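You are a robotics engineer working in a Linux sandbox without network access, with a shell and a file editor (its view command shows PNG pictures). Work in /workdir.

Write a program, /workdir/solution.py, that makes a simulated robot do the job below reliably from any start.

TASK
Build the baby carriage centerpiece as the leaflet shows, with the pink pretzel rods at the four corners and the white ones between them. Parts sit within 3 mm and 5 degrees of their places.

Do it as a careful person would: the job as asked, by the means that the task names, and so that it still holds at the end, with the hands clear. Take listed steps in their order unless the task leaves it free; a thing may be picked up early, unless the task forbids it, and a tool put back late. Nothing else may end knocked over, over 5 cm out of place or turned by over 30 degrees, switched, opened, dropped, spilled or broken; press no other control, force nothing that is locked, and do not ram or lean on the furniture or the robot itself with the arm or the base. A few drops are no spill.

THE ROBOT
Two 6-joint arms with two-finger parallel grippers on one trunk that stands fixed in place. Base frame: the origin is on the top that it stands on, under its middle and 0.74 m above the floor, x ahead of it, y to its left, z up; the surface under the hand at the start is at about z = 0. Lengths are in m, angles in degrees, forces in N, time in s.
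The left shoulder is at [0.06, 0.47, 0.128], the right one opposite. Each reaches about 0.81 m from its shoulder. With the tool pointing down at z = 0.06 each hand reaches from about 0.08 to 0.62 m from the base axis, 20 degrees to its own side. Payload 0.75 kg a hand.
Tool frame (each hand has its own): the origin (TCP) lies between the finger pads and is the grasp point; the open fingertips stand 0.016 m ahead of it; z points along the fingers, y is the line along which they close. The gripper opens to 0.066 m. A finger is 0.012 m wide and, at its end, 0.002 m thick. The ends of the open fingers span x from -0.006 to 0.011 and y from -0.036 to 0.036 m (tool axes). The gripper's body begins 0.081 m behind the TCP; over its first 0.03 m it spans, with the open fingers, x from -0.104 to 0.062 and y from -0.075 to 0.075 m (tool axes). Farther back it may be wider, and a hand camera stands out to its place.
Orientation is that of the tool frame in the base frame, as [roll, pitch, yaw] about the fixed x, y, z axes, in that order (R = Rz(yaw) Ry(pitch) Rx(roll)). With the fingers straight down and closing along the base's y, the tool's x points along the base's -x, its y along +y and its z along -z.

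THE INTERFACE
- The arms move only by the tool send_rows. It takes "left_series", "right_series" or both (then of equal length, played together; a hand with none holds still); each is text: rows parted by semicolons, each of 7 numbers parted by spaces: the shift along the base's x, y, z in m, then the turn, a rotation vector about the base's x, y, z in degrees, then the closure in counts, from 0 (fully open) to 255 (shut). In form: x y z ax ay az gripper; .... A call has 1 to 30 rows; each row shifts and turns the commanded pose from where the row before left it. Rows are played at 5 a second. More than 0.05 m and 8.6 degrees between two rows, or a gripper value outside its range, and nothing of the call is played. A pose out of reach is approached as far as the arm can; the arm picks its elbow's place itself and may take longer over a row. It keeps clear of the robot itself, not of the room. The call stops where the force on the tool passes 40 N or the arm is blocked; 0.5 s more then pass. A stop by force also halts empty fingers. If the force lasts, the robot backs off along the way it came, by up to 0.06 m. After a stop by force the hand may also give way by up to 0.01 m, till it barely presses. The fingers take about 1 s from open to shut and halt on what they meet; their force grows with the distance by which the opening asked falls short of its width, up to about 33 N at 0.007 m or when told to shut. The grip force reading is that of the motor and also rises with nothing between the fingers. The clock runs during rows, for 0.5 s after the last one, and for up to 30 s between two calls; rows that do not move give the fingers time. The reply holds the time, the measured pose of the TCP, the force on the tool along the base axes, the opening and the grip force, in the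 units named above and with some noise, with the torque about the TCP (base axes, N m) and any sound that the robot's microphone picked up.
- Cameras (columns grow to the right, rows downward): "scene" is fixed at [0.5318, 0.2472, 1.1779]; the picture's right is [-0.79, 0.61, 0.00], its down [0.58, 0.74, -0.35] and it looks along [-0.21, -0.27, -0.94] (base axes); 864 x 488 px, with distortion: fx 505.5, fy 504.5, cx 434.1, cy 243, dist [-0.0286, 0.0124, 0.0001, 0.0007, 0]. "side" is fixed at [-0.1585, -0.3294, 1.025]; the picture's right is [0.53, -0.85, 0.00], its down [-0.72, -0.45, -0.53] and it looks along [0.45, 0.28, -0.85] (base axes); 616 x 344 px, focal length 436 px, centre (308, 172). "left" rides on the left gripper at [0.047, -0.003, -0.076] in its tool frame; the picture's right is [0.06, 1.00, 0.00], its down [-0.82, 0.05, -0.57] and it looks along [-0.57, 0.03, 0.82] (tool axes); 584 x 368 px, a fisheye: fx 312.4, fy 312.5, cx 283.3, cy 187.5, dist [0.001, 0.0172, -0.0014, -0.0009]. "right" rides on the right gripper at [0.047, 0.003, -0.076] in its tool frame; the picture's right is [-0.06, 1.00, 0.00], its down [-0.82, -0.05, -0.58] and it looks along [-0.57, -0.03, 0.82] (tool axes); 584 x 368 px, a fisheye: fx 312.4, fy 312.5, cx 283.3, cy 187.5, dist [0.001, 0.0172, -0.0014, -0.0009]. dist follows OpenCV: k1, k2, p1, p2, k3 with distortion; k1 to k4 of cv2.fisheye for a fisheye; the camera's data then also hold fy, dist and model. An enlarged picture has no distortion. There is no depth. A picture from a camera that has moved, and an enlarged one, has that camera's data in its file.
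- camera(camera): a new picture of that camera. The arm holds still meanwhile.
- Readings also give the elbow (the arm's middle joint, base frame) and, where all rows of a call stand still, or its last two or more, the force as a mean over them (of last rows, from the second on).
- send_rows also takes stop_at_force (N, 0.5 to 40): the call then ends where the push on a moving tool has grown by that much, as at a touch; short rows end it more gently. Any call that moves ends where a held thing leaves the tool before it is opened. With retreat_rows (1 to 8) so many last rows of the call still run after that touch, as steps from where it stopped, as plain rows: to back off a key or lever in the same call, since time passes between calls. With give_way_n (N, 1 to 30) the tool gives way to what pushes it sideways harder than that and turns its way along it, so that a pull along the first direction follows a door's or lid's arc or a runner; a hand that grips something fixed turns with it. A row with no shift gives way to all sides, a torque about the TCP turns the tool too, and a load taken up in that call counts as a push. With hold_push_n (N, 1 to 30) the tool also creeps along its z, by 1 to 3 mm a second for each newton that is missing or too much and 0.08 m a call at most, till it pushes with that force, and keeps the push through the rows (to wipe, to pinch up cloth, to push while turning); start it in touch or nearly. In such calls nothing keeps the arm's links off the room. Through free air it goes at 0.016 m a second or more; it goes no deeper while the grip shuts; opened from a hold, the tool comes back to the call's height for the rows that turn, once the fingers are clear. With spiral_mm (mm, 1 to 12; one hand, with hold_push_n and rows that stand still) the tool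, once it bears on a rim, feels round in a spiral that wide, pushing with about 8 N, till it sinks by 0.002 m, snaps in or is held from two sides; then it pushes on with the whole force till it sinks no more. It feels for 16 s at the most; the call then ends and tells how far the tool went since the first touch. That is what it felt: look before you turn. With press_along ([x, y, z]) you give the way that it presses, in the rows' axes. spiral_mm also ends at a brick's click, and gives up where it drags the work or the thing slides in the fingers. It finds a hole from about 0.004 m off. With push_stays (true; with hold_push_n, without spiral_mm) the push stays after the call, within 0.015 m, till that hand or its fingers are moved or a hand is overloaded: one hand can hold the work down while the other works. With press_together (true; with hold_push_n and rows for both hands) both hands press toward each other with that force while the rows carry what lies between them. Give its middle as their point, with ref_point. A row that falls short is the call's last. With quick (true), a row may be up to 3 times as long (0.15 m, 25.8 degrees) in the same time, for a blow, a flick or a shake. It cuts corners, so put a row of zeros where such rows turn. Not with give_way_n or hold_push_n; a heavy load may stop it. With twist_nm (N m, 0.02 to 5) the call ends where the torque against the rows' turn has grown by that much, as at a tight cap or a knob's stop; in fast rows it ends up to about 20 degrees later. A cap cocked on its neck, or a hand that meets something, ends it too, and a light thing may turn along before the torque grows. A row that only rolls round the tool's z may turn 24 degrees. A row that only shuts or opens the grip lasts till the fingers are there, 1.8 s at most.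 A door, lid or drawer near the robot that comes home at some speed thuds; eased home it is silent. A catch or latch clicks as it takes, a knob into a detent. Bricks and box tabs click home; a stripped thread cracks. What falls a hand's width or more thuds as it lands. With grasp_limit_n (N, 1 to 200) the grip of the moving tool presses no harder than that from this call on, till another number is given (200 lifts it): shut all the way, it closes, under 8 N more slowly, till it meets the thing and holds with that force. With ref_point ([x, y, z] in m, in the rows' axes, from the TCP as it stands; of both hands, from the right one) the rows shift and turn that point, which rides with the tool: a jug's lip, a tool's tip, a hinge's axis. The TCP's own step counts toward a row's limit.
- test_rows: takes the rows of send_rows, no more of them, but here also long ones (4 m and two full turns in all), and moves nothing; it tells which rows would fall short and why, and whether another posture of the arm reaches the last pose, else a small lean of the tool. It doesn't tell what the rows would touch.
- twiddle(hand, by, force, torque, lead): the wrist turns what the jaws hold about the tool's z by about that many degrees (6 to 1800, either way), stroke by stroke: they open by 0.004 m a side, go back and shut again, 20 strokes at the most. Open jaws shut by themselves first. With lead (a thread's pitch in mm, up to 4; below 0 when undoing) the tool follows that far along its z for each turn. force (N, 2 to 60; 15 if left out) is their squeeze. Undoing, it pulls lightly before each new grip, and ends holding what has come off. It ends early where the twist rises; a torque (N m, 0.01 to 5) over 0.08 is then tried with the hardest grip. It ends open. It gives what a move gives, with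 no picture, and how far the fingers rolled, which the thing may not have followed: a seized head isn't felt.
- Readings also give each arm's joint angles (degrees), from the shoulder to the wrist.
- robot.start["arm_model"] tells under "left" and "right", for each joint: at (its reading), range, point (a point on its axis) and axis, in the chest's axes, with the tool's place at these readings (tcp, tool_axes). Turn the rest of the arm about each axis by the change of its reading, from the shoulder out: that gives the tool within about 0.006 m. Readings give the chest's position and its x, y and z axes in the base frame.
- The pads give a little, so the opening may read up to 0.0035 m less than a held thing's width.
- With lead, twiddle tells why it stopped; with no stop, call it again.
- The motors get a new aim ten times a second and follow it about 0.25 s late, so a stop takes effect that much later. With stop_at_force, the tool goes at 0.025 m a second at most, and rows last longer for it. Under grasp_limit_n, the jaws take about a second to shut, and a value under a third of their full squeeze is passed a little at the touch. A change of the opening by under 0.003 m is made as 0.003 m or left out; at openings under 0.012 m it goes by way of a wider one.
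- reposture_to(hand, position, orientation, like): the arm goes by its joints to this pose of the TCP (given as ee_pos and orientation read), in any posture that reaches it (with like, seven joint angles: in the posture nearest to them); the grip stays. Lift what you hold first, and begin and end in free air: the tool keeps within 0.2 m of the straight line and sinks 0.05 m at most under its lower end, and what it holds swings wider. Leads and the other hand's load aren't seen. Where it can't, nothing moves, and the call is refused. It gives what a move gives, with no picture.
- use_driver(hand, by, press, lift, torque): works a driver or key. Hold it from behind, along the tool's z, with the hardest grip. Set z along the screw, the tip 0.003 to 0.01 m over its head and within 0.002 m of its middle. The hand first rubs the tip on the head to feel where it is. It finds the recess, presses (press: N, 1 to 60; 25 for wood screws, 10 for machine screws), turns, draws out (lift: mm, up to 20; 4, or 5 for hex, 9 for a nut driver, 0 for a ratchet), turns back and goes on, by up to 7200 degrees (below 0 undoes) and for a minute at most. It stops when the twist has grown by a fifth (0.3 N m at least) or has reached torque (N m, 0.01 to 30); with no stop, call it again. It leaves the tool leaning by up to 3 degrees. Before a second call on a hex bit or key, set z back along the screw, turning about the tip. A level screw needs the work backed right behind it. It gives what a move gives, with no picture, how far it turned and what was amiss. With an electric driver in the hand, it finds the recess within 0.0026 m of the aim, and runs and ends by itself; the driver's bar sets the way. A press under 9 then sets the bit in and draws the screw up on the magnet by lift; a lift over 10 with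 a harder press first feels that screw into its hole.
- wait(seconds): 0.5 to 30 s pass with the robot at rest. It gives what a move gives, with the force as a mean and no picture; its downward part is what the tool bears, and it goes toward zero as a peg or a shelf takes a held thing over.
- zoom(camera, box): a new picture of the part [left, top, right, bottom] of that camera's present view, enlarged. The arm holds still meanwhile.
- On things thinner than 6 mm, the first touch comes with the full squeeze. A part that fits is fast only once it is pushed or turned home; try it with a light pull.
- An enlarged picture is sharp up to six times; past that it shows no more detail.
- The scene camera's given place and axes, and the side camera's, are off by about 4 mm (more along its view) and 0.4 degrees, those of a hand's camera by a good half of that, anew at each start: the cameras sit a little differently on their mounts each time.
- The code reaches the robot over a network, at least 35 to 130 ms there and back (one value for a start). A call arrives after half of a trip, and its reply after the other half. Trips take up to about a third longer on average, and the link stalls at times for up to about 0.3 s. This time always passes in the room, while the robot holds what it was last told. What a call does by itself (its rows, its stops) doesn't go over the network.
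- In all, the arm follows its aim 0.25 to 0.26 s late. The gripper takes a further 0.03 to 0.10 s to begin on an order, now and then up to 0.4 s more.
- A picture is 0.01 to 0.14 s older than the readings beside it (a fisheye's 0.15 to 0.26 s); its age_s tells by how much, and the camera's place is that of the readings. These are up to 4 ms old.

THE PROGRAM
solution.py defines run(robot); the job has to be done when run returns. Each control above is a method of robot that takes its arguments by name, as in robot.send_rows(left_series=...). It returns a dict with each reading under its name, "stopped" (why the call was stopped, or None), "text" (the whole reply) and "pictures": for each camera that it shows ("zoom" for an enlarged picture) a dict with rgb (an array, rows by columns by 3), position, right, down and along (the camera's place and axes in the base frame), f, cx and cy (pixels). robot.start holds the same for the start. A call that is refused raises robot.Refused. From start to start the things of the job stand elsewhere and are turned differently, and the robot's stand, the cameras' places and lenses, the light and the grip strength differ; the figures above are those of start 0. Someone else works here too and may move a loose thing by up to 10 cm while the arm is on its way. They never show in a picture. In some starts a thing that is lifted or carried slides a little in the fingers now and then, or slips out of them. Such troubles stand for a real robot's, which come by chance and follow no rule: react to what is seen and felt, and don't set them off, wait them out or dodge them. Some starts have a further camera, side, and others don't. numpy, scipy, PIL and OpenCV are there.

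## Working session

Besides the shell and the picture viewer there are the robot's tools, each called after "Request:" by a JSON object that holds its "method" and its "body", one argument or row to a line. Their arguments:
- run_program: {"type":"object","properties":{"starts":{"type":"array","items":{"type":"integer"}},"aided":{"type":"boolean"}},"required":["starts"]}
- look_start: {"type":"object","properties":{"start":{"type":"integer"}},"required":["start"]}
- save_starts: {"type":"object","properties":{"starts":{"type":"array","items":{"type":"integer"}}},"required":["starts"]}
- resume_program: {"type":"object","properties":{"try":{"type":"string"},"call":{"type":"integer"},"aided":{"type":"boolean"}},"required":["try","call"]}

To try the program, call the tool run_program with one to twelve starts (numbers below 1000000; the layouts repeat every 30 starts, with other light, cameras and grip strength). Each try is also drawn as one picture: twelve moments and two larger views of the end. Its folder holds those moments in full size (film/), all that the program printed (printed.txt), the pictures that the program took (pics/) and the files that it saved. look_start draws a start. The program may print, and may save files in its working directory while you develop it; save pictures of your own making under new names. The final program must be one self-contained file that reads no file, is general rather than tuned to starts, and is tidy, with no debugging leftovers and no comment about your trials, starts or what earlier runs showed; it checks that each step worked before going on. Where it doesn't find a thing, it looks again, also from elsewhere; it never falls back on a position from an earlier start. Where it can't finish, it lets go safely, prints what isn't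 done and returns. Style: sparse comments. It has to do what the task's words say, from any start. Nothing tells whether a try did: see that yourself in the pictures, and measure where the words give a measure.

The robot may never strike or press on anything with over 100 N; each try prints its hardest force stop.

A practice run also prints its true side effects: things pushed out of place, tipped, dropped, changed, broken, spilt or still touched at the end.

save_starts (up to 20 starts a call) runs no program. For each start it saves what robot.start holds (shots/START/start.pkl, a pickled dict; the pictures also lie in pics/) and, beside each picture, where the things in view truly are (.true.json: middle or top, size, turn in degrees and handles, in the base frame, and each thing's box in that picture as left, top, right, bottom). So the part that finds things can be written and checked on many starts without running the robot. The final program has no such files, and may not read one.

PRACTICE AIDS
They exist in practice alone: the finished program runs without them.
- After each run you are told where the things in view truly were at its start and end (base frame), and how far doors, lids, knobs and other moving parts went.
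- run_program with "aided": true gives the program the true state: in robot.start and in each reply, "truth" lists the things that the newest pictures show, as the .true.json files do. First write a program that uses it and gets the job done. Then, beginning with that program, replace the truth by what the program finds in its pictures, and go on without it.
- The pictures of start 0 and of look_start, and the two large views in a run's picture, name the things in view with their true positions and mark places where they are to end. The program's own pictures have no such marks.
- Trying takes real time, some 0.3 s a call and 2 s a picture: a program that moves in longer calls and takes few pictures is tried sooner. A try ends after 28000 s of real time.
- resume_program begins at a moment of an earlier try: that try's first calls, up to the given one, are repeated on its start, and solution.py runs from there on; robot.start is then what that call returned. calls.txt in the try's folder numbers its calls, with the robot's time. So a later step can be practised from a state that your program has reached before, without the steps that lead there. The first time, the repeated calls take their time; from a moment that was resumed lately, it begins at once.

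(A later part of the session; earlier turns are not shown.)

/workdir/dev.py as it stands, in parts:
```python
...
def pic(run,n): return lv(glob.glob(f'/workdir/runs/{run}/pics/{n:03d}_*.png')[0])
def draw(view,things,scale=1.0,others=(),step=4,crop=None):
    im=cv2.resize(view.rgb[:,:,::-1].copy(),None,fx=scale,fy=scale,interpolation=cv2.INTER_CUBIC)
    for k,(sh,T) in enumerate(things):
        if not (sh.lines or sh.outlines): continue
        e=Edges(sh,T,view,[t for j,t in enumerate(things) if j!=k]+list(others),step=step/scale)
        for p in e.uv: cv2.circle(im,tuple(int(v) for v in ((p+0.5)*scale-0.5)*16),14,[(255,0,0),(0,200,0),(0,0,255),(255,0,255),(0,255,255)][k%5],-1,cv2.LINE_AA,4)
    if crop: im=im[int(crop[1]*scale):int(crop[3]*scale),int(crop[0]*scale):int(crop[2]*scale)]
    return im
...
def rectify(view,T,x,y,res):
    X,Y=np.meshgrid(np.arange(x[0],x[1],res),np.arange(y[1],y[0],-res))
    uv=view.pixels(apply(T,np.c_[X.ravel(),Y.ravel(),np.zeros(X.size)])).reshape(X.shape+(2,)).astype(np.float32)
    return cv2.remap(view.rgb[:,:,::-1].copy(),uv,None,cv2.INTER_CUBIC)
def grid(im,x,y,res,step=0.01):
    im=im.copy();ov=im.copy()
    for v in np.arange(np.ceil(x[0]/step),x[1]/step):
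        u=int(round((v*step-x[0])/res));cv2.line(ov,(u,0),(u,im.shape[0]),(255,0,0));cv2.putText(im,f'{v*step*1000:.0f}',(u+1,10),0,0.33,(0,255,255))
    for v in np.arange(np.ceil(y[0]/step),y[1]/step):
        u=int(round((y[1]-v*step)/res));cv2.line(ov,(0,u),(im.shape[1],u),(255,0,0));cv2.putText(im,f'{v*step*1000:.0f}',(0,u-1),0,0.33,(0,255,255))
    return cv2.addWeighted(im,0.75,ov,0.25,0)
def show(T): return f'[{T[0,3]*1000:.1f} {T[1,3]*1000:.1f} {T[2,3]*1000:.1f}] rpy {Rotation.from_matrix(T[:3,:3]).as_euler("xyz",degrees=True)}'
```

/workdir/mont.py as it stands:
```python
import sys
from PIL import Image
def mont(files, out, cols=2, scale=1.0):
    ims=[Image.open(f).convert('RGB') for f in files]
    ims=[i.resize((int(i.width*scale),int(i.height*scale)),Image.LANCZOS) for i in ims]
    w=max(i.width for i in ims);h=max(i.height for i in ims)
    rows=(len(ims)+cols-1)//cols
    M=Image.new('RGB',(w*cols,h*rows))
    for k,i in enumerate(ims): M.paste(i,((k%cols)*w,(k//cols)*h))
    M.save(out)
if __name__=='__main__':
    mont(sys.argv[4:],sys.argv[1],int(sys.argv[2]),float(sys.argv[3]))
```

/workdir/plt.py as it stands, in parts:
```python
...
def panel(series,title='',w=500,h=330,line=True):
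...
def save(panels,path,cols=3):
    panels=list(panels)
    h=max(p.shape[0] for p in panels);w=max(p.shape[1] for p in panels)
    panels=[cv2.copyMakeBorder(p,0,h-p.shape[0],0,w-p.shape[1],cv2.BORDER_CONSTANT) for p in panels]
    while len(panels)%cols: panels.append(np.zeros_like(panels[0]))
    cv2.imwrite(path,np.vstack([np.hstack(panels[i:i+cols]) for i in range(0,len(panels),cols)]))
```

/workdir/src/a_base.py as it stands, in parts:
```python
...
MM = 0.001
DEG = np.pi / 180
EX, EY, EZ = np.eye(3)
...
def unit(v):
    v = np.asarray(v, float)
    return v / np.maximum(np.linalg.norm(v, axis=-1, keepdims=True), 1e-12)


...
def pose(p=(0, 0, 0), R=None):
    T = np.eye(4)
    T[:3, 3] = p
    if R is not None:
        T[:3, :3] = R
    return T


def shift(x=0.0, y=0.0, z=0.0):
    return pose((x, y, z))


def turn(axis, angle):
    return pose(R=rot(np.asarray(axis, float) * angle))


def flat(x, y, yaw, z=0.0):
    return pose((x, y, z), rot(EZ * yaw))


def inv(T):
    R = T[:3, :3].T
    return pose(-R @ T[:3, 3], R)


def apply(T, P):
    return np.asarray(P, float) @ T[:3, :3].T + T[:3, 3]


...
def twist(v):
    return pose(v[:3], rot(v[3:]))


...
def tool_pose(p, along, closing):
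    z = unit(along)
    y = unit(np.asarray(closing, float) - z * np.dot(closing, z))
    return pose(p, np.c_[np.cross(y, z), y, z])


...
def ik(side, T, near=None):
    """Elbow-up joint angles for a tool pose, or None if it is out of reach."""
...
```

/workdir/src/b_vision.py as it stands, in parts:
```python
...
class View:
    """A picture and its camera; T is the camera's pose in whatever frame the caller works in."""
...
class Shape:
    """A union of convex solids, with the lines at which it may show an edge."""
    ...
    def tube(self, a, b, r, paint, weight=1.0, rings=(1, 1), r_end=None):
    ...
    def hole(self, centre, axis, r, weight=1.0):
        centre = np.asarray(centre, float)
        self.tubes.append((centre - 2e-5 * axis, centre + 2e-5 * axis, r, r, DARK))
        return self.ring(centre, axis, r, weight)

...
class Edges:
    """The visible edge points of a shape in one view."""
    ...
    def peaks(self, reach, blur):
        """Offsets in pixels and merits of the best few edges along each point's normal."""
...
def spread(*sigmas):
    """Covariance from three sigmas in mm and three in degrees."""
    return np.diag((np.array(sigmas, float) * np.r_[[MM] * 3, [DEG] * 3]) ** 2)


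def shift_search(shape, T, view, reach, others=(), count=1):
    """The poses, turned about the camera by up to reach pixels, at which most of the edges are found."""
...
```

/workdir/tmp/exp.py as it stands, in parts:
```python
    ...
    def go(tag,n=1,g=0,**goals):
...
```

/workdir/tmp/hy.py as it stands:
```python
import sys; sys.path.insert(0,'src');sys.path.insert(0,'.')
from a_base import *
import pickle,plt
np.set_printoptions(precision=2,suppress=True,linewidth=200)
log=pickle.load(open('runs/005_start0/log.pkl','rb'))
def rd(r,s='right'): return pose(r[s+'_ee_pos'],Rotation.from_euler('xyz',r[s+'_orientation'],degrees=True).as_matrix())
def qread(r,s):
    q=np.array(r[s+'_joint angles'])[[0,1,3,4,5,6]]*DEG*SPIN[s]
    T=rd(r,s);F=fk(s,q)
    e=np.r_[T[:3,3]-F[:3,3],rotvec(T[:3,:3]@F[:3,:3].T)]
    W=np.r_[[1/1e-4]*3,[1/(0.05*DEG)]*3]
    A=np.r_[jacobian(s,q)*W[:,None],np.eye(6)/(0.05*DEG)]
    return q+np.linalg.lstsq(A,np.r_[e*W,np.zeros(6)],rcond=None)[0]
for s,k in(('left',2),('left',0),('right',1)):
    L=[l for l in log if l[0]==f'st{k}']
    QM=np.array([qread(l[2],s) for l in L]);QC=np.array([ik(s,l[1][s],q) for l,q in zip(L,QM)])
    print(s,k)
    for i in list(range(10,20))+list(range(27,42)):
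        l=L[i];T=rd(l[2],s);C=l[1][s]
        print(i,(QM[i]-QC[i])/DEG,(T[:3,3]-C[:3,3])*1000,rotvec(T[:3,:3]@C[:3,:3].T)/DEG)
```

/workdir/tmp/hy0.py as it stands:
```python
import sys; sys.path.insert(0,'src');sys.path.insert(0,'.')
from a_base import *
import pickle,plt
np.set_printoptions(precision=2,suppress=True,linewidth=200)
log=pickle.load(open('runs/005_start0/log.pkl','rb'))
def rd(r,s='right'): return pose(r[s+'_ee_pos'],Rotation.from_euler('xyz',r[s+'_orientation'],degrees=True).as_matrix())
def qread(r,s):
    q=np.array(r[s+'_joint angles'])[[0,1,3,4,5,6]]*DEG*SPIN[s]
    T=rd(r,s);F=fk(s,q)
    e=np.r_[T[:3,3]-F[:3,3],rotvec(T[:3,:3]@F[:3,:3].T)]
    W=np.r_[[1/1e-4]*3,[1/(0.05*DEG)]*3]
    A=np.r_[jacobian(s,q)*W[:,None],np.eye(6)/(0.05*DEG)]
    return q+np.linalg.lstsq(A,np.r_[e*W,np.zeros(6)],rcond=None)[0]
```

View /workdir/tmp/a.png

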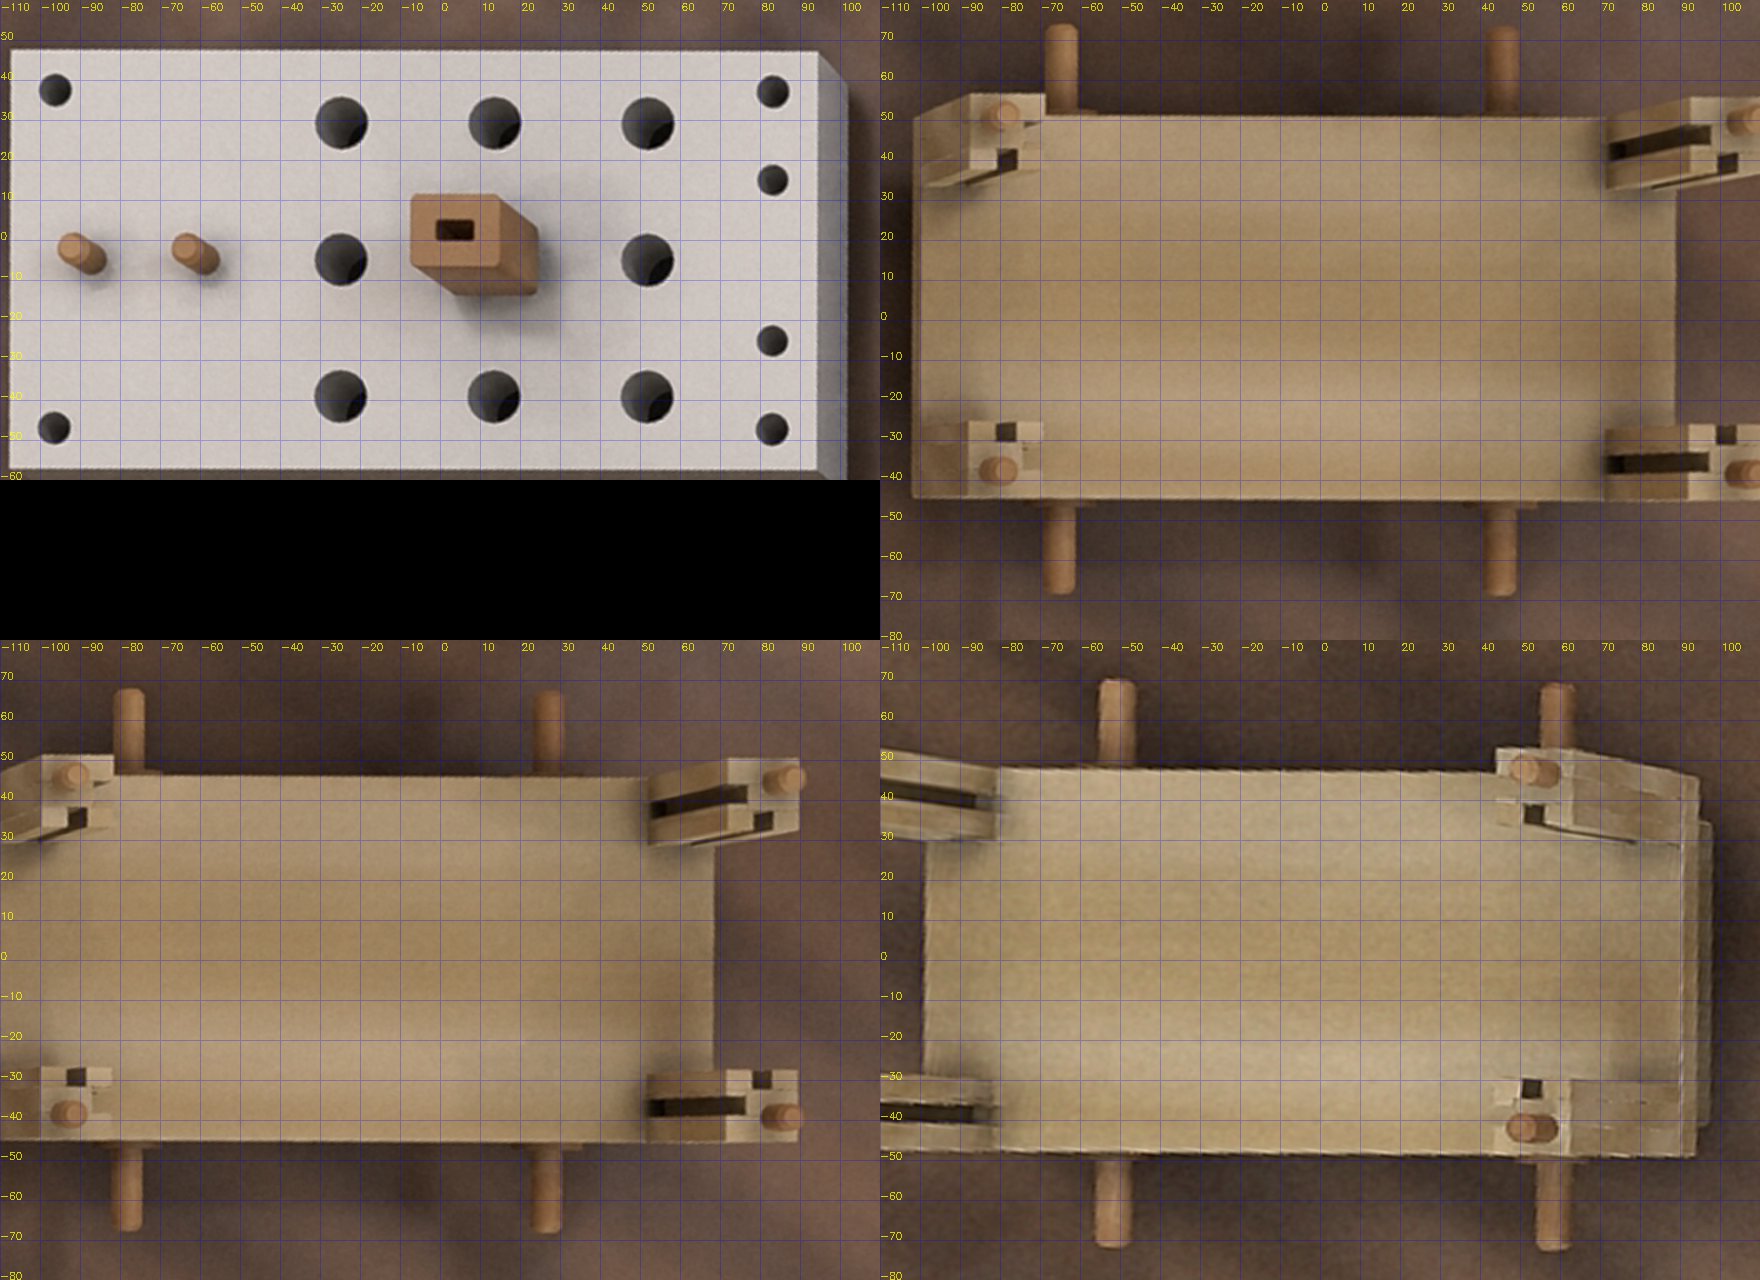

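```bash
cd /workdir; cat > calib.py <<'EOF'
from dev import *
def all_lines(shape,eye):
    lines=[(a,b) for a,b,w in shape.lines]
    for a,b,r0,r1,w in shape.outlines:
        L=np.linalg.norm(b-a);k=(b-a)/L;z=(eye-a)@k;out=eye-a-z*k
        c=np.clip((r0+(r1-r0)/L*z)/max(np.linalg.norm(out),1e-9),-.999,.999)
        for s in(1,-1):
            n=c*unit(out)+s*np.sqrt(1-c*c)*np.cross(k,unit(out));lines.append((a+r0*n,b+r1*n))
    return np.array([l[0] for l in lines]),np.array([l[1] for l in lines])
def bundle(make,par,free,groups,iters=(4,3,2,1.5,1.2,1.0),sig=1.0,verbose=True):
    """groups: list of dict(T, views, others, cov). par in mm."""
    par=dict(par);p0=dict(par);nf=len(free)
    for px in iters:
        sh=make(par);shp=[make({**par,k:par[k]+0.05}) for k in free]
        N=nf+6*len(groups);H=np.zeros((N,N));b=np.zeros(N);tot=0;hit=0
        for gi,g in enumerate(groups):
            sl=slice(nf+6*gi,nf+6*gi+6)
            H[sl,sl]+=np.linalg.inv(g.get('cov',spread(10,10,10,5,5,5)))
            for v in g['views']:
                e=Edges(sh,g['T'],v,g.get('others',()),step=3)
                if len(e.P)<4: continue
                eye=apply(inv(g['T']),v.T[:3,3]);A,B=all_lines(sh,eye)
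                d=B-A;fr=np.clip(((e.P[:,None]-A)*d).sum(2)/((d*d).sum(1)+1e-15),0,1)
                dist=np.linalg.norm(A+fr[...,None]*d-e.P[:,None],axis=2)+1e-4*(1-np.abs(e.along@unit(d).T));i=dist.argmin(1);fr=fr[np.arange(len(i)),i][:,None]
                Js=np.zeros((len(i),N))
                for k,s2 in enumerate(shp):
                    A2,B2=all_lines(s2,eye);Js[:,k]=(((A2-A)[i]*(1-fr)+(B2-B)[i]*fr)*e.J[:,:3]).sum(1)/0.05
                Js[:,sl]=e.J
                o,m=e.peaks(px*2.5,1.0);vote=m*np.exp(-.5*(o/px)**2);t=vote.sum(1);w=t/(t+.25)
                r=(vote*o).sum(1)/(t+1e-9)
                H+=Js.T@(Js*w[:,None]);b+=Js.T@(w*r);tot+=len(w);hit+=w.sum()/0.8
        H[:nf,:nf]+=np.eye(nf)/sig**2;b[:nf]-=np.array([par[k]-p0[k] for k in free])/sig**2
        x=np.linalg.solve(H,b)
        for k,n in enumerate(free): par[n]+=x[k]
        for gi,g in enumerate(groups): g['T']=g['T']@twist(x[nf+6*gi:nf+6*gi+6])
    sd=np.sqrt(np.diag(np.linalg.inv(H)))
    if verbose: print(f'support {hit/tot:.2f}',' '.join(f'{n}={par[n]:.2f}({sd[k]:.2f})' for k,n in enumerate(free)))
    return par
def acquire(sh,T,views,reach=40,others=(),cov=spread(6,6,6,4,4,4),count=4,r=4*MM):
    best=None
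    for T1 in shift_search(sh,T,views[0],reach,others,count):
        f=Fit(sh,T1,views[:1],cov,others,reach=r)
        if len(views)>1: f=Fit(sh,f.T,views,cov,others,reach=1.5*MM)
        if best is None or f.support>best.support: best=f
    return best
def m(*a): return np.array(a,float)*MM
EOF
cat > tmp/shapes.py <<'EOF'
from calib import *
DK=dict(L=100,W=52,H=24,cx=89,cy=42,cr=4,hy=20,hx=89,hr=3.9,r0=-18,r1=20,r2=58,ry=34,rr=6.5,p0=-80,p1=-52,pr=3.5,ph=10,pc=1,bx=20,bl=11,bw=9,bh=52,sl=4.7,sw=2.7)
def deck(p):
    g=type('g',(),{k:v*MM for k,v in p.items()});s=Shape()
    s.box((-g.L,g.L),(-g.W,g.W),(0,g.H),WHITE)
    for y in(1,-1):
        for x in(1,-1): s.hole((x*g.cx,y*g.cy,g.H),EZ,g.cr)
        s.hole((g.hx,y*g.hy,g.H),EZ,g.hr)
    for x in(g.r0,g.r1,g.r2):
        for y in(1,0,-1):
            if y or x!=g.r1: s.hole((x,y*g.ry,g.H),EZ,g.rr)
    for x in(g.p0,g.p1):
        s.tube((x,0,g.H),(x,0,g.H+g.ph-g.pc),g.pr,DOWEL,rings=(1,1)).tube((x,0,g.H+g.ph-g.pc),(x,0,g.H+g.ph),g.pr,DOWEL,rings=(0,1),r_end=g.pr-g.pc)
    s.box((g.bx-g.bl,g.bx+g.bl),(-g.bw,g.bw),(g.H,g.bh),DOWEL)
    s.box((g.bx-g.sl,g.bx+g.sl),(-g.sw,g.sw),(g.bh-1e-4,g.bh+2e-5),DARK)
    return s
CH=dict(L=95,W=48,F=48,F0=42,bl=85,bw=38,px=77,py=30,T=102,sy=39,sw=2.5,sd=82,ex=86,ew=2.5,ed=35,gx=89,gy=42,gr=3.5,gc=1,top=112,ax=56,az=30,ar=4,ay=72,ac=1,cr=8,cy=49)
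def chassis(p):
    g=type('g',(),{k:v*MM for k,v in p.items()});s=Shape()
    s.box((-g.L,g.L),(-g.W,g.W),(g.F0,g.F),WOOD).box((-g.bl,g.bl),(-g.bw,g.bw),(0,g.F0),WOOD)
    for a in(1,-1):
        for b in(1,-1):
            z=(g.F,g.T);B=lambda x,y:s.box((a*x[0],a*x[1]),(b*y[0],b*y[1]),z,WOOD,weight=0)
            y0,y1,x0,x1=g.sy-g.sw,g.sy+g.sw,g.ex-g.ew,g.ex+g.ew
            B((g.px,g.L),(y1,g.W));B((g.sd,g.L),(y0,y1));B((g.px,g.L),(g.ed,y0));B((g.px,x0),(g.py,g.ed));B((x1,g.L),(g.py,g.ed))
            o=np.array([(g.px,g.py),(x0,g.py),(x0,g.ed),(x1,g.ed),(x1,g.py),(g.L,g.py),(g.L,g.W),(g.px,g.W),(g.px,y1),(g.sd,y1),(g.sd,y0),(g.px,y0)])*(a,b)
            for u,v in zip(o,np.roll(o,-1,0)):
                s.lines+=[(np.r_[u,g.T],np.r_[v,g.T],1),(np.r_[u,g.F],np.r_[u,g.T],1)]
            s.tube((a*g.gx,b*g.gy,g.T),(a*g.gx,b*g.gy,g.top-g.gc),g.gr,DOWEL).tube((a*g.gx,b*g.gy,g.top-g.gc),(a*g.gx,b*g.gy,g.top),g.gr,DOWEL,rings=(0,1),r_end=g.gr-g.gc)
            P=lambda y:(a*g.ax,b*y,g.az)
            s.tube(P(g.bw),P(g.cy),g.cr,DOWEL).tube(P(g.cy),P(g.ay-g.ac),g.ar,DOWEL,rings=(0,1)).tube(P(g.ay-g.ac),P(g.ay),g.ar,DOWEL,rings=(0,1),r_end=g.ar-g.ac)
    return s
EOF
cat > tmp/g2.py <<'EOF'
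from tmp.shapes import *
R='005_start0';sh=deck(DK);T=flat(.533,-.305,126*DEG);G=[]
for n in(224,230,236,242):
    vs=[pic(R,n+k) for k in range(3)];f=acquire(sh,T,vs);print(n,f.support,show(f.T));G.append(dict(T=f.T,views=vs[1:]))
v=pic('002_start0',10);f=acquire(sh,T,[v]);print(f.support,show(f.T));G.append(dict(T=f.T,views=[v]))
p=bundle(deck,DK,[k for k in DK if k!='L'],G)
for g in G: print(show(g['T']))
sh=chassis(CH);T=flat(.307,-.012,-140*DEG);G2=[]
for n in(184,189,195,200):
    vs=[pic(R,n+k) for k in range(3)];f=acquire(sh,T,vs,r=6*MM);print(n,f.support,show(f.T));G2.append(dict(T=f.T,views=vs))
for n in(6,8):
    v=pic('002_start0',n);f=acquire(sh,T,[v]);print(f.support,show(f.T));G2.append(dict(T=f.T,views=[v]))
c=bundle(chassis,CH,[k for k in CH if k!='L'],G2,iters=(8,6,5,4,3,2,1.5,1.2,1),sig=3)
for g in G2: print(show(g['T']))
plt.save([draw(G[2]['views'][0],[(deck(p),G[2]['T'])])]+[draw(G2[i]['views'][k],[(chassis(c),G2[i]['T'])]) for i,k in((0,1),(0,2),(1,1),(2,1),(3,2))],'tmp/a.png')
EOF
rm -f tmp/a.png; time ./py tmp/g2.py
```

```text
224 0.6242032546913315 [518.6 -280.6 -2.9] rpy [ -0.61  -4.27 127.8 ]
230 0.6856210195141397 [519.0 -274.4 -1.6] rpy [ -1.25  -5.18 127.9 ]
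236 0.7296286342120021 [530.7 -294.7 1.8] rpy [ -2.76  -4.76 127.08]
242 0.7027072094284905 [532.9 -300.3 4.0] rpy [ -1.5   -2.93 125.52]
0.853073395998631 [540.8 -301.2 9.1] rpy [ -0.19  -0.14 125.84]
support 0.87 W=51.99(0.03) H=25.50(0.06) cx=88.80(0.05) cy=41.85(0.05) cr=3.91(0.03) hy=19.93(0.10) hx=88.74(0.09) hr=3.66(0.06) r0=-17.99(0.04) r1=19.92(0.04) r2=57.81(0.04) ry=33.90(0.02) rr=6.50(0.01) p0=-79.89(0.06) p1=-51.96(0.05) pr=3.87(0.02) ph=10.19(0.07) pc=0.70(0.05) bx=20.03(0.04) bl=10.80(0.02) bw=8.83(0.02) bh=51.21(0.09) sl=4.57(0.02) sw=2.52(0.02)
[519.0 -280.3 -4.9] rpy [ -0.71  -4.09 127.61]
[519.6 -273.9 -3.8] rpy [ -1.36  -4.92 127.69]
[530.4 -294.7 1.0] rpy [ -2.01  -4.81 127.13]
[532.7 -300.2 2.6] rpy [ -1.49  -2.92 125.54]
[540.8 -302.3 5.7] rpy [ -0.09   0.09 125.89]
184 0.624694726881733 [305.4 -2.9 -0.7] rpy [  -1.75    0.31 -139.47]
189 0.6221250819696001 [304.2 -3.0 -6.2] rpy [  -1.5     0.09 -139.79]
195 0.5272579719347423 [306.8 -2.5 -7.0] rpy [  -0.93    0.15 -139.5 ]
200 0.49865977489351493 [309.2 -1.7 -6.6] rpy [  -0.52    0.29 -139.4 ]
0.7051029288983991 [312.7 -6.8 -1.8] rpy [  -0.09    0.59 -140.45]
0.751203671113379 [313.1 -11.1 0.6] rpy [   0.11    0.04 -140.23]
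support 0.78 W=47.98(0.02) F=43.55(0.10) F0=35.83(0.10) bl=81.68(0.04) bw=39.70(0.07) px=76.94(0.01) py=29.99(0.02) T=98.88(0.11) sy=38.93(0.03) sw=2.45(0.02) sd=81.76(0.03) ex=85.84(0.02) ew=2.49(0.01) ed=34.71(0.06) gx=88.81(0.02) gy=41.94(0.03) gr=3.41(0.01) gc=-0.03(0.00) top=109.54(0.11) ax=55.93(0.02) az=29.07(0.10) ar=3.95(0.02) ay=72.21(0.05) ac=1.14(0.06) cr=8.95(0.02) cy=49.94(0.04)
[306.4 -4.0 1.7] rpy [  -1.06    0.31 -139.51]
[304.9 -4.6 -3.0] rpy [  -1.1    -0.22 -139.7 ]
[306.7 -2.5 -2.5] rpy [  -0.9     0.12 -139.48]
[309.1 -1.6 -2.0] rpy [  -0.55    0.32 -139.41]
[311.0 -8.2 2.7] rpy [  -0.02    0.2  -140.44]
[313.3 -10.9 3.2] rpy [   0.17    0.27 -140.23]
real	0m19.504s
user	0m33.976s
sys	0m0.611s
```

View /workdir/tmp/a.png

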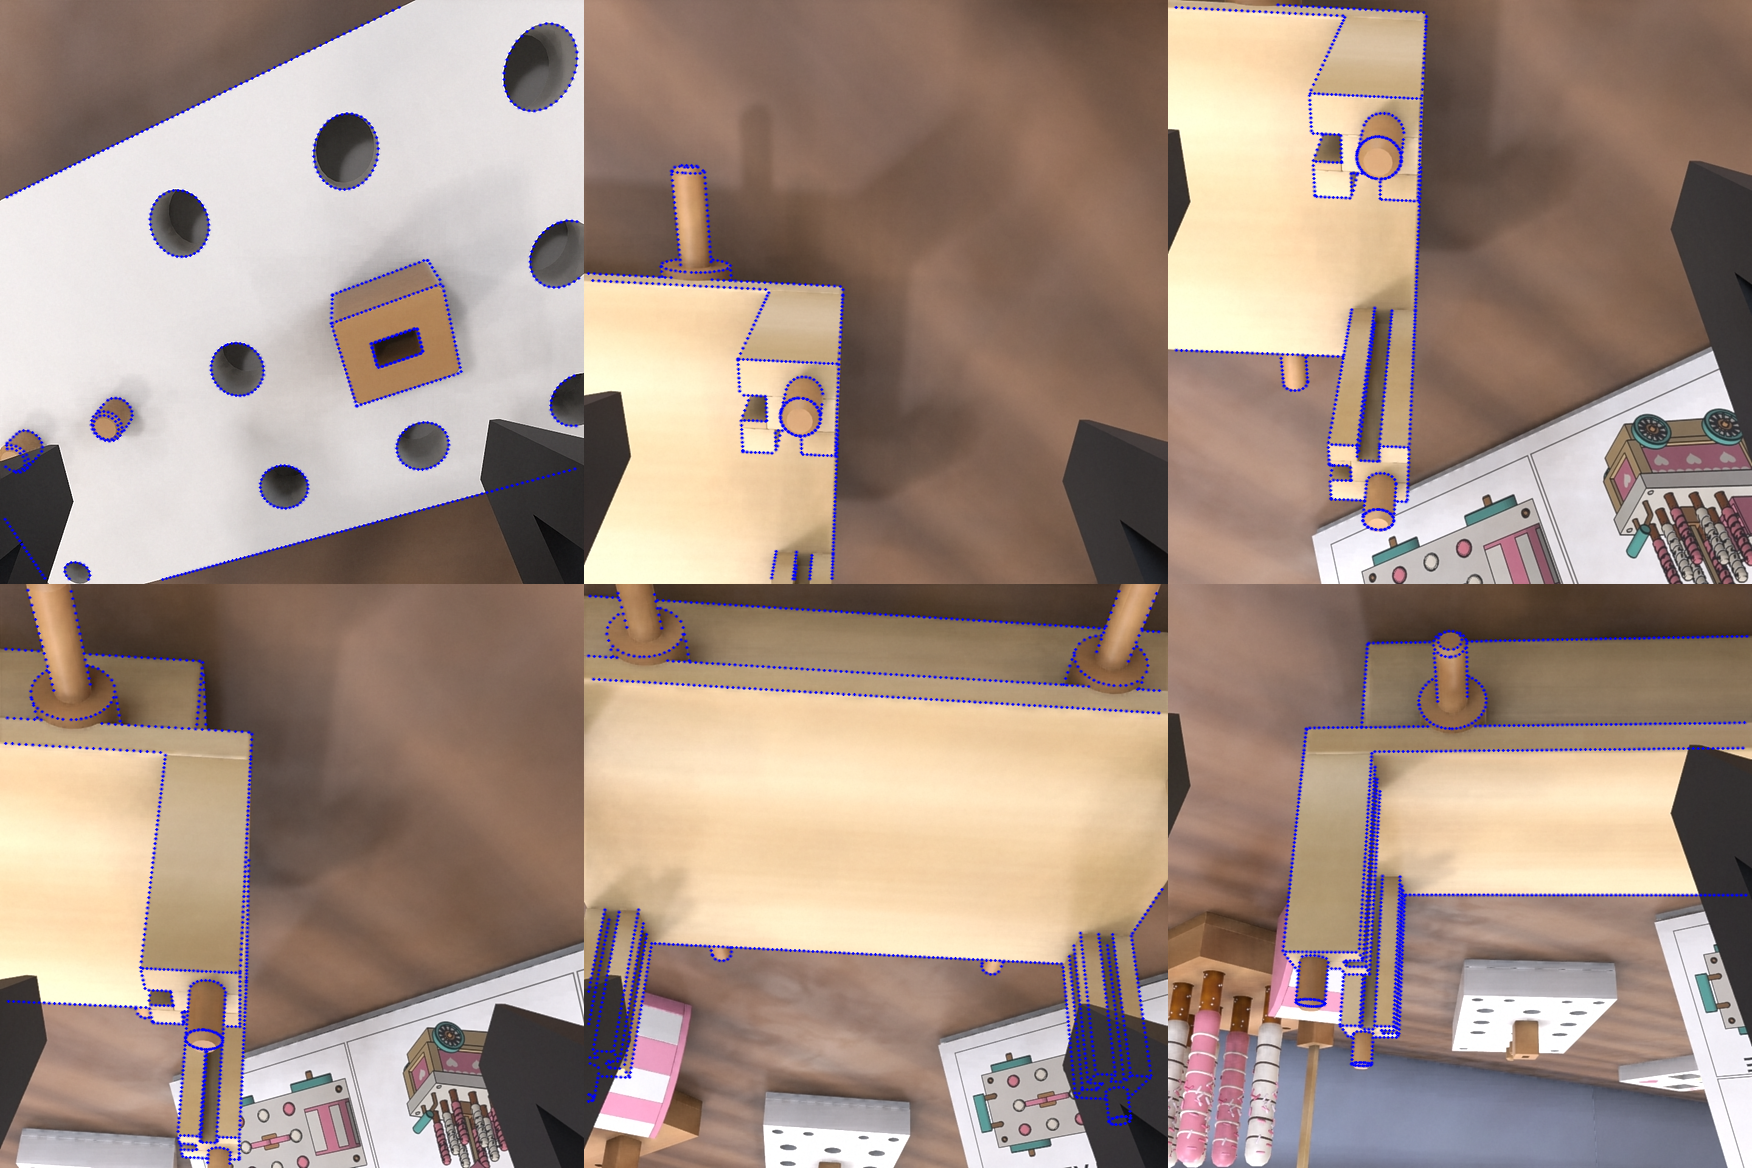

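```bash
cd /workdir
python3 - <<'EOF'
s=open('tmp/exp.py').read()
head=s[:s.index("    poses=[")]
open('tmp/exphead.py','w').write(head)
open('tmp/exp.py','w').write(head+'''
    A=pose((0.27,0.1,0.2),down);B=pose((0.45,-0.4,0.25),down)
    go('go',n=15,left=A,right=B)
    def step(tag,d,n=1):
        go(tag,n=n,left=pose(np.array(d)*MM)@cmd['left'],right=pose(np.array(d)*MM)@cmd['right'])
    step('pre',(20,0,-20),5)
    for i in range(30): step('a',(0.1,0,-0.1))
    for i in range(12): step('b',(0,0,0))
    for i in range(25): step('c',(0.7,0,-0.7))
    for i in range(12): step('d',(1,0,-1),8)
    step('pre',(-40,0,40),5)
    for i in range(12): step('e',(-0.01,0,0.01))
    # the hands look at each other
    go('up',n=10,right=pose((0.3,-0.3,0.3),down),left=pose((0.3,0.3,0.3),down))
    Rt=tool_pose((0.3,-0.12,0.27),(0.1,0.5,-0.85),(-1,0,0))
    go('r',n=20,right=Rt)
    d=unit((0.1,-1,-0.35))
    go('l',n=20,left=tool_pose(np.array((0.3,0.03,0.33)),unit((0.1,-1,-0.75)),(1,0,0)))
    k=0
    for a in (0,45,90,135,180):
        go('r',n=8,right=Rt@turn(EZ,-a*DEG))
        robot.wait(seconds=0.5)
        robot.camera(camera='left');robot.zoom(camera='left',box=[160,40,410,290])
        log.append(('pic',dict(cmd),log[-1][2]))
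    for g in (0,60,120,180,220,255):
        go('grip',n=5,g=g,right=cmd['right'],left=cmd['left']); robot.camera(camera='right');robot.zoom(camera='right',box=[160,40,410,290]);robot.camera(camera='left')
        print(g,log[-1][2]['right_gripper_width'],log[-1][2]['right_grip_force'])
''')
EOF
cat src/a_base.py tmp/exp.py > solution.py
```

```text
(no output)
```

Request:
{"method": "run_program", "body": {
  "starts": [0]
}}

```text
start 0: the program ran to its end; ended at 137 s after 143 calls; force stops 0; side effects: none; picture: runs/006_start0/film.png
truly, at the start (base frame, m): carriage chassis middle [0.307, -0.012, 0.056], turned -140.0 degrees; long side panel middle [0.338, 0.28, 0.035], turned -65.0 degrees; short end panel middle [0.27, 0.303, 0.035], turned -65.0 degrees; long side panel middle [0.385, 0.302, 0.035], turned -65.0 degrees; short end panel middle [0.312, 0.213, 0.035], turned -65.0 degrees; carriage wheel middle [0.186, 0.259, 0.035], turned -65.0 degrees; carriage wheel middle [0.223, 0.177, 0.035], turned -65.0 degrees; carriage wheel middle [0.226, 0.278, 0.035], turned -65.0 degrees; carriage wheel middle [0.264, 0.196, 0.035], turned -65.0 degrees; carriage deck middle [0.533, -0.305, 0.026], turned 126.0 degrees; carriage hood middle [0.319, -0.228, 0.03], turned -76.0 degrees; carriage handle middle [0.12, -0.174, 0.005], turned -150.0 degrees; heart sign middle [0.373, -0.353, 0.113], turned -98.0 degrees; pink pretzel rod middle [0.28, -0.309, 0.073], turned -98.0 degrees; white pretzel rod middle [0.324, -0.316, 0.073], turned -98.0 degrees; pink pretzel rod middle [0.318, -0.355, 0.073], turned -98.0 degrees
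truly, at the end (base frame, m): carriage chassis middle [0.22, 0.005, 0.056], turned -141.0 degrees; long side panel middle [0.338, 0.28, 0.035], turned -65.0 degrees; short end panel middle [0.27, 0.303, 0.035], turned -65.0 degrees; long side panel middle [0.385, 0.302, 0.035], turned -65.0 degrees; short end panel middle [0.312, 0.213, 0.035], turned -65.0 degrees; carriage wheel middle [0.186, 0.259, 0.035], turned -65.0 degrees; carriage wheel middle [0.223, 0.177, 0.035], turned -65.0 degrees; carriage wheel middle [0.226, 0.278, 0.035], turned -65.0 degrees; carriage wheel middle [0.264, 0.196, 0.035], turned -65.0 degrees; carriage deck middle [0.533, -0.305, 0.026], turned 126.0 degrees; carriage hood middle [0.319, -0.228, 0.03], turned -76.0 degrees; carriage handle middle [0.12, -0.174, 0.005], turned -150.0 degrees; heart sign middle [0.373, -0.353, 0.113], turned -98.0 degrees; pink pretzel rod middle [0.28, -0.309, 0.073], turned -98.0 degrees; white pretzel rod middle [0.324, -0.316, 0.073], turned -98.0 degrees; pink pretzel rod middle [0.318, -0.355, 0.073], turned -98.0 degrees
0 0.0659 0.1
60 0.05 0.0
120 0.0351 0.1
180 0.0189 0.0
220 0.0101 0.0
255 0.0 25.3
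```

```bash
cd /workdir; rm -f tmp/a.png tmp/b.png; sed 's/005_start0/006_start0/' tmp/hy0.py > tmp/hy.py; cat >> tmp/hy.py <<'EOF'
P=[]
for s in('left','right'):
    L=[l for l in log if l[0] in 'abcde']
    E=np.array([(rd(l[2],s)[:3,3]-l[1][s][:3,3])*1000 for l in L])[:79]
    QM=np.array([qread(l[2],s) for l in L]);QC=np.array([ik(s,l[1][s],q) for l,q in zip(L,QM)]);D=((QM-QC)/DEG)[:79]
    t=np.arange(len(E))
    P.append(plt.panel([(t,E[:,k]-E[:,k].mean()) for k in range(3)],s+' xyz err (a:0-29 b:30-41 c:42-66 d:67-78)',w=800,h=330))
    P.append(plt.panel([(t,D[:,k]-D[:,k].mean()) for k in (0,1,2,4)],s+' j1 j2 j3 j5 err',w=800,h=330))
    print([np.round(rd(l[2],s)[:3,3]*1000,1).tolist() for l in L[79:]])
plt.save(P,'tmp/a.png',2)
EOF
python3 tmp/hy.py; P=runs/006_start0/pics; ls $P/*.png | xargs -n1 basename | tr '\n' ' '
```

```text
[[282.8, 100.9, 169.8], [282.6, 101.1, 170.3], [282.6, 101.0, 170.5], [282.5, 101.0, 170.8], [282.6, 100.9, 170.9], [282.6, 100.9, 171.2], [282.5, 100.9, 171.4], [282.4, 101.0, 171.8], [282.3, 101.0, 172.0], [282.3, 101.0, 172.2], [282.4, 101.1, 172.4], [282.4, 101.1, 172.6]]
[[464.2, -400.4, 223.8], [464.1, -400.4, 223.8], [464.0, -400.4, 223.8], [463.8, -400.4, 223.8], [463.7, -400.4, 223.9], [463.5, -400.3, 224.0], [463.4, -400.4, 224.3], [463.3, -400.4, 224.3], [463.1, -400.4, 224.4], [463.0, -400.4, 224.5], [462.9, -400.4, 224.6], [462.8, -400.3, 224.6]]
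000_left.png 000_right.png 000_scene.png 000_side.png 120_left.png 121_zoom.png 125_left.png 126_zoom.png 129_left.png 130_zoom.png 134_left.png 135_zoom.png 138_left.png 139_zoom.png 141_right.png 142_zoom.png 143_left.png 145_right.png 146_zoom.png 147_left.png 150_right.png 151_zoom.png 152_left.png 154_right.png 155_zoom.png 156_left.png 158_right.png 159_zoom.png 160_left.png 162_right.png 163_zoom.png 164_left.png 
```

View /workdir/tmp/a.png

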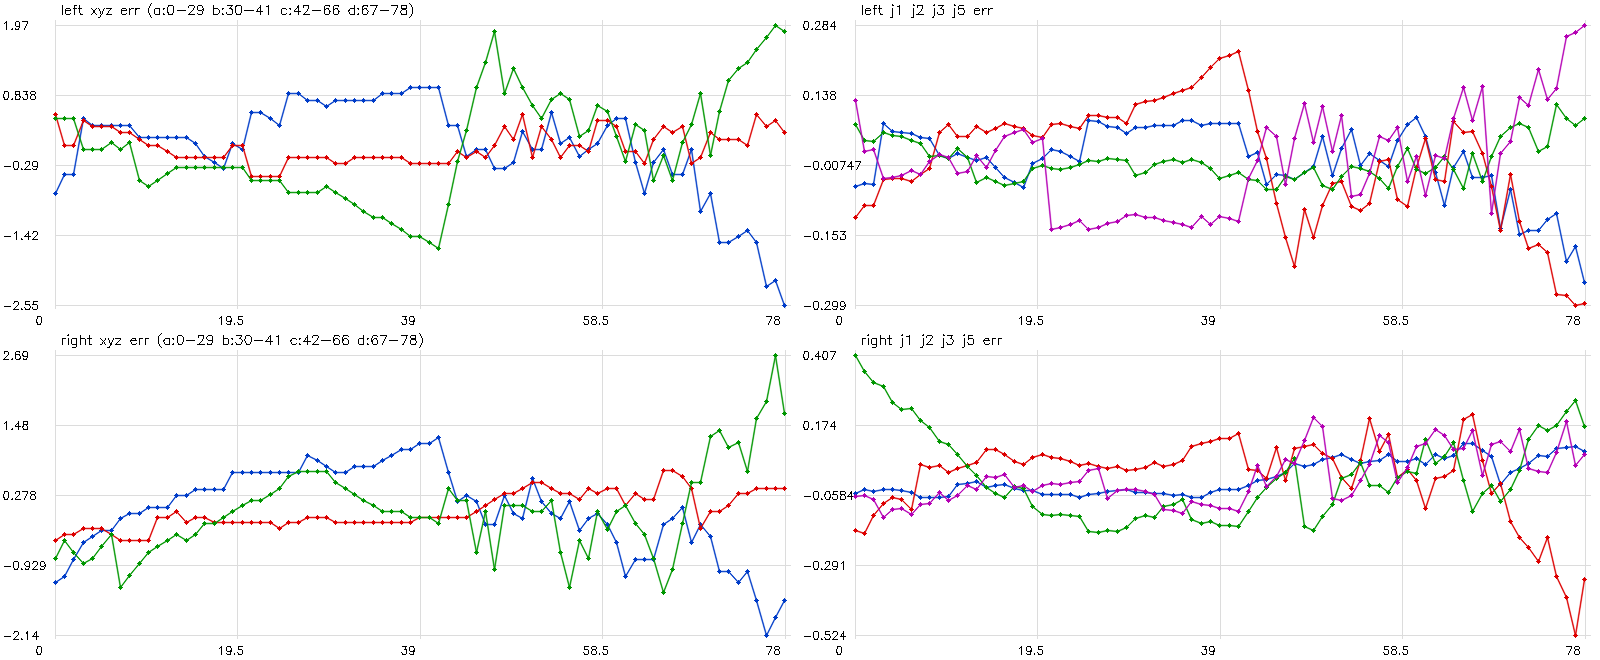

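```bash
cd /workdir
rm -f tmp/a.png; P=runs/006_start0/pics; python3 mont.py tmp/a.png 3 0.95 $P/{120,125,129,134,138}_left.png $P/{141,145,150,154}_right.png
```

```text
(no output)
```

View /workdir/tmp/a.png

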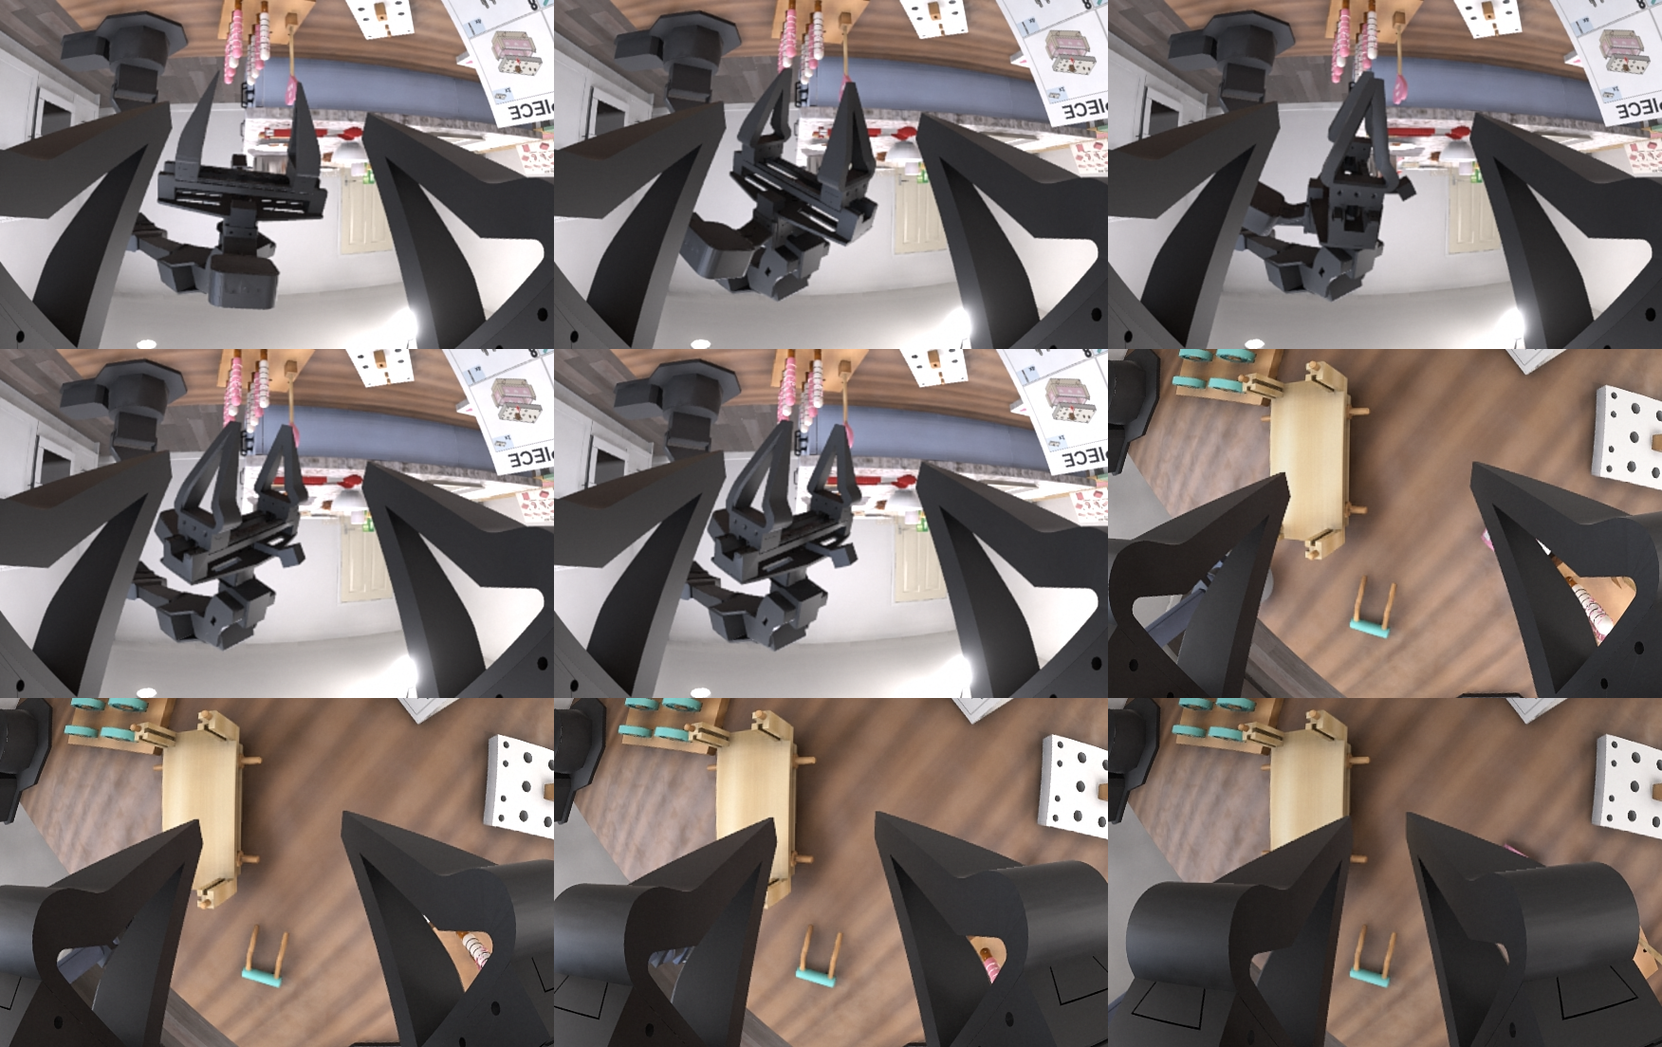

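```bash
cd /workdir; rm -f tmp/a.png; cat > tmp/g3.py <<'EOF'
from calib import *
log=pickle.load(open('runs/006_start0/log.pkl','rb'))
def rd(r,s='right'): return pose(r[s+'_ee_pos'],Rotation.from_euler('xyz',r[s+'_orientation'],degrees=True).as_matrix())
L=[l for l in log if l[0]=='pic'];R='006_start0'
x=(-.14,.1);y=(-.23,.04);res=.0004
XZ=pose(R=np.c_[EX,EZ,-EY]);YZ=pose(R=np.c_[EY,EZ,EX])
T0,T2=rd(L[0][2]),rd(L[2][2])
print(apply(inv(T0),pic(R,120).T[:3,3]),apply(inv(T2),pic(R,129).T[:3,3]))
s=np.sign(apply(inv(T2),pic(R,129).T[:3,3])[1])
g=lambda im:(255*(im/255.)**0.6).astype(np.uint8)
a=grid(g(rectify(pic(R,120),T0@YZ,(-.1,.1),y,res)),(-.1,.1),y,res)
b=grid(g(rectify(pic(R,129),T2@shift(y=s*0.04)@XZ,x,y,res)),x,y,res)
c=grid(g(rectify(pic(R,129),T2@XZ,x,y,res)),x,y,res)
plt.save([a,b,c],'tmp/a.png')
for s in range(4):
    st=pickle.load(open(f'shots/{s}/start.pkl','rb'))
    for side in('left','right'): print(side,show(inv(rd(st,side))@View(st['pictures'][side]).T),st['pictures'][side]['f'],st['pictures'][side]['cx'],st['pictures'][side]['cy'],st['pictures'][side]['rgb'].shape)
EOF
./py tmp/g3.py
```

```text
[-0.24  0.02  0.06] [-0.02 -0.24  0.06]
left [47.7 -2.7 -75.3] rpy [-35.09   0.05  86.63] 312.4 283.3 187.5 (368, 584, 3)
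right [46.6 3.2 -76.2] rpy [-35.14   0.07  93.45] 312.4 283.3 187.5 (368, 584, 3)
left [46.7 -2.5 -75.5] rpy [-35.1   -0.08  86.59] 312.4 283.3 187.5 (368, 584, 3)
right [46.7 2.1 -76.0] rpy [-35.04  -0.06  93.47] 312.4 283.3 187.5 (368, 584, 3)
left [46.3 -2.9 -75.2] rpy [-35.14  -0.02  86.67] 312.4 283.3 187.5 (368, 584, 3)
right [47.2 2.2 -76.3] rpy [-35.07  -0.07  93.51] 312.4 283.3 187.5 (368, 584, 3)
left [46.5 -3.0 -75.1] rpy [-35.02  -0.1   86.61] 312.4 283.3 187.5 (368, 584, 3)
right [47.4 2.8 -75.8] rpy [-35.07  -0.01  93.42] 312.4 283.3 187.5 (368, 584, 3)
```

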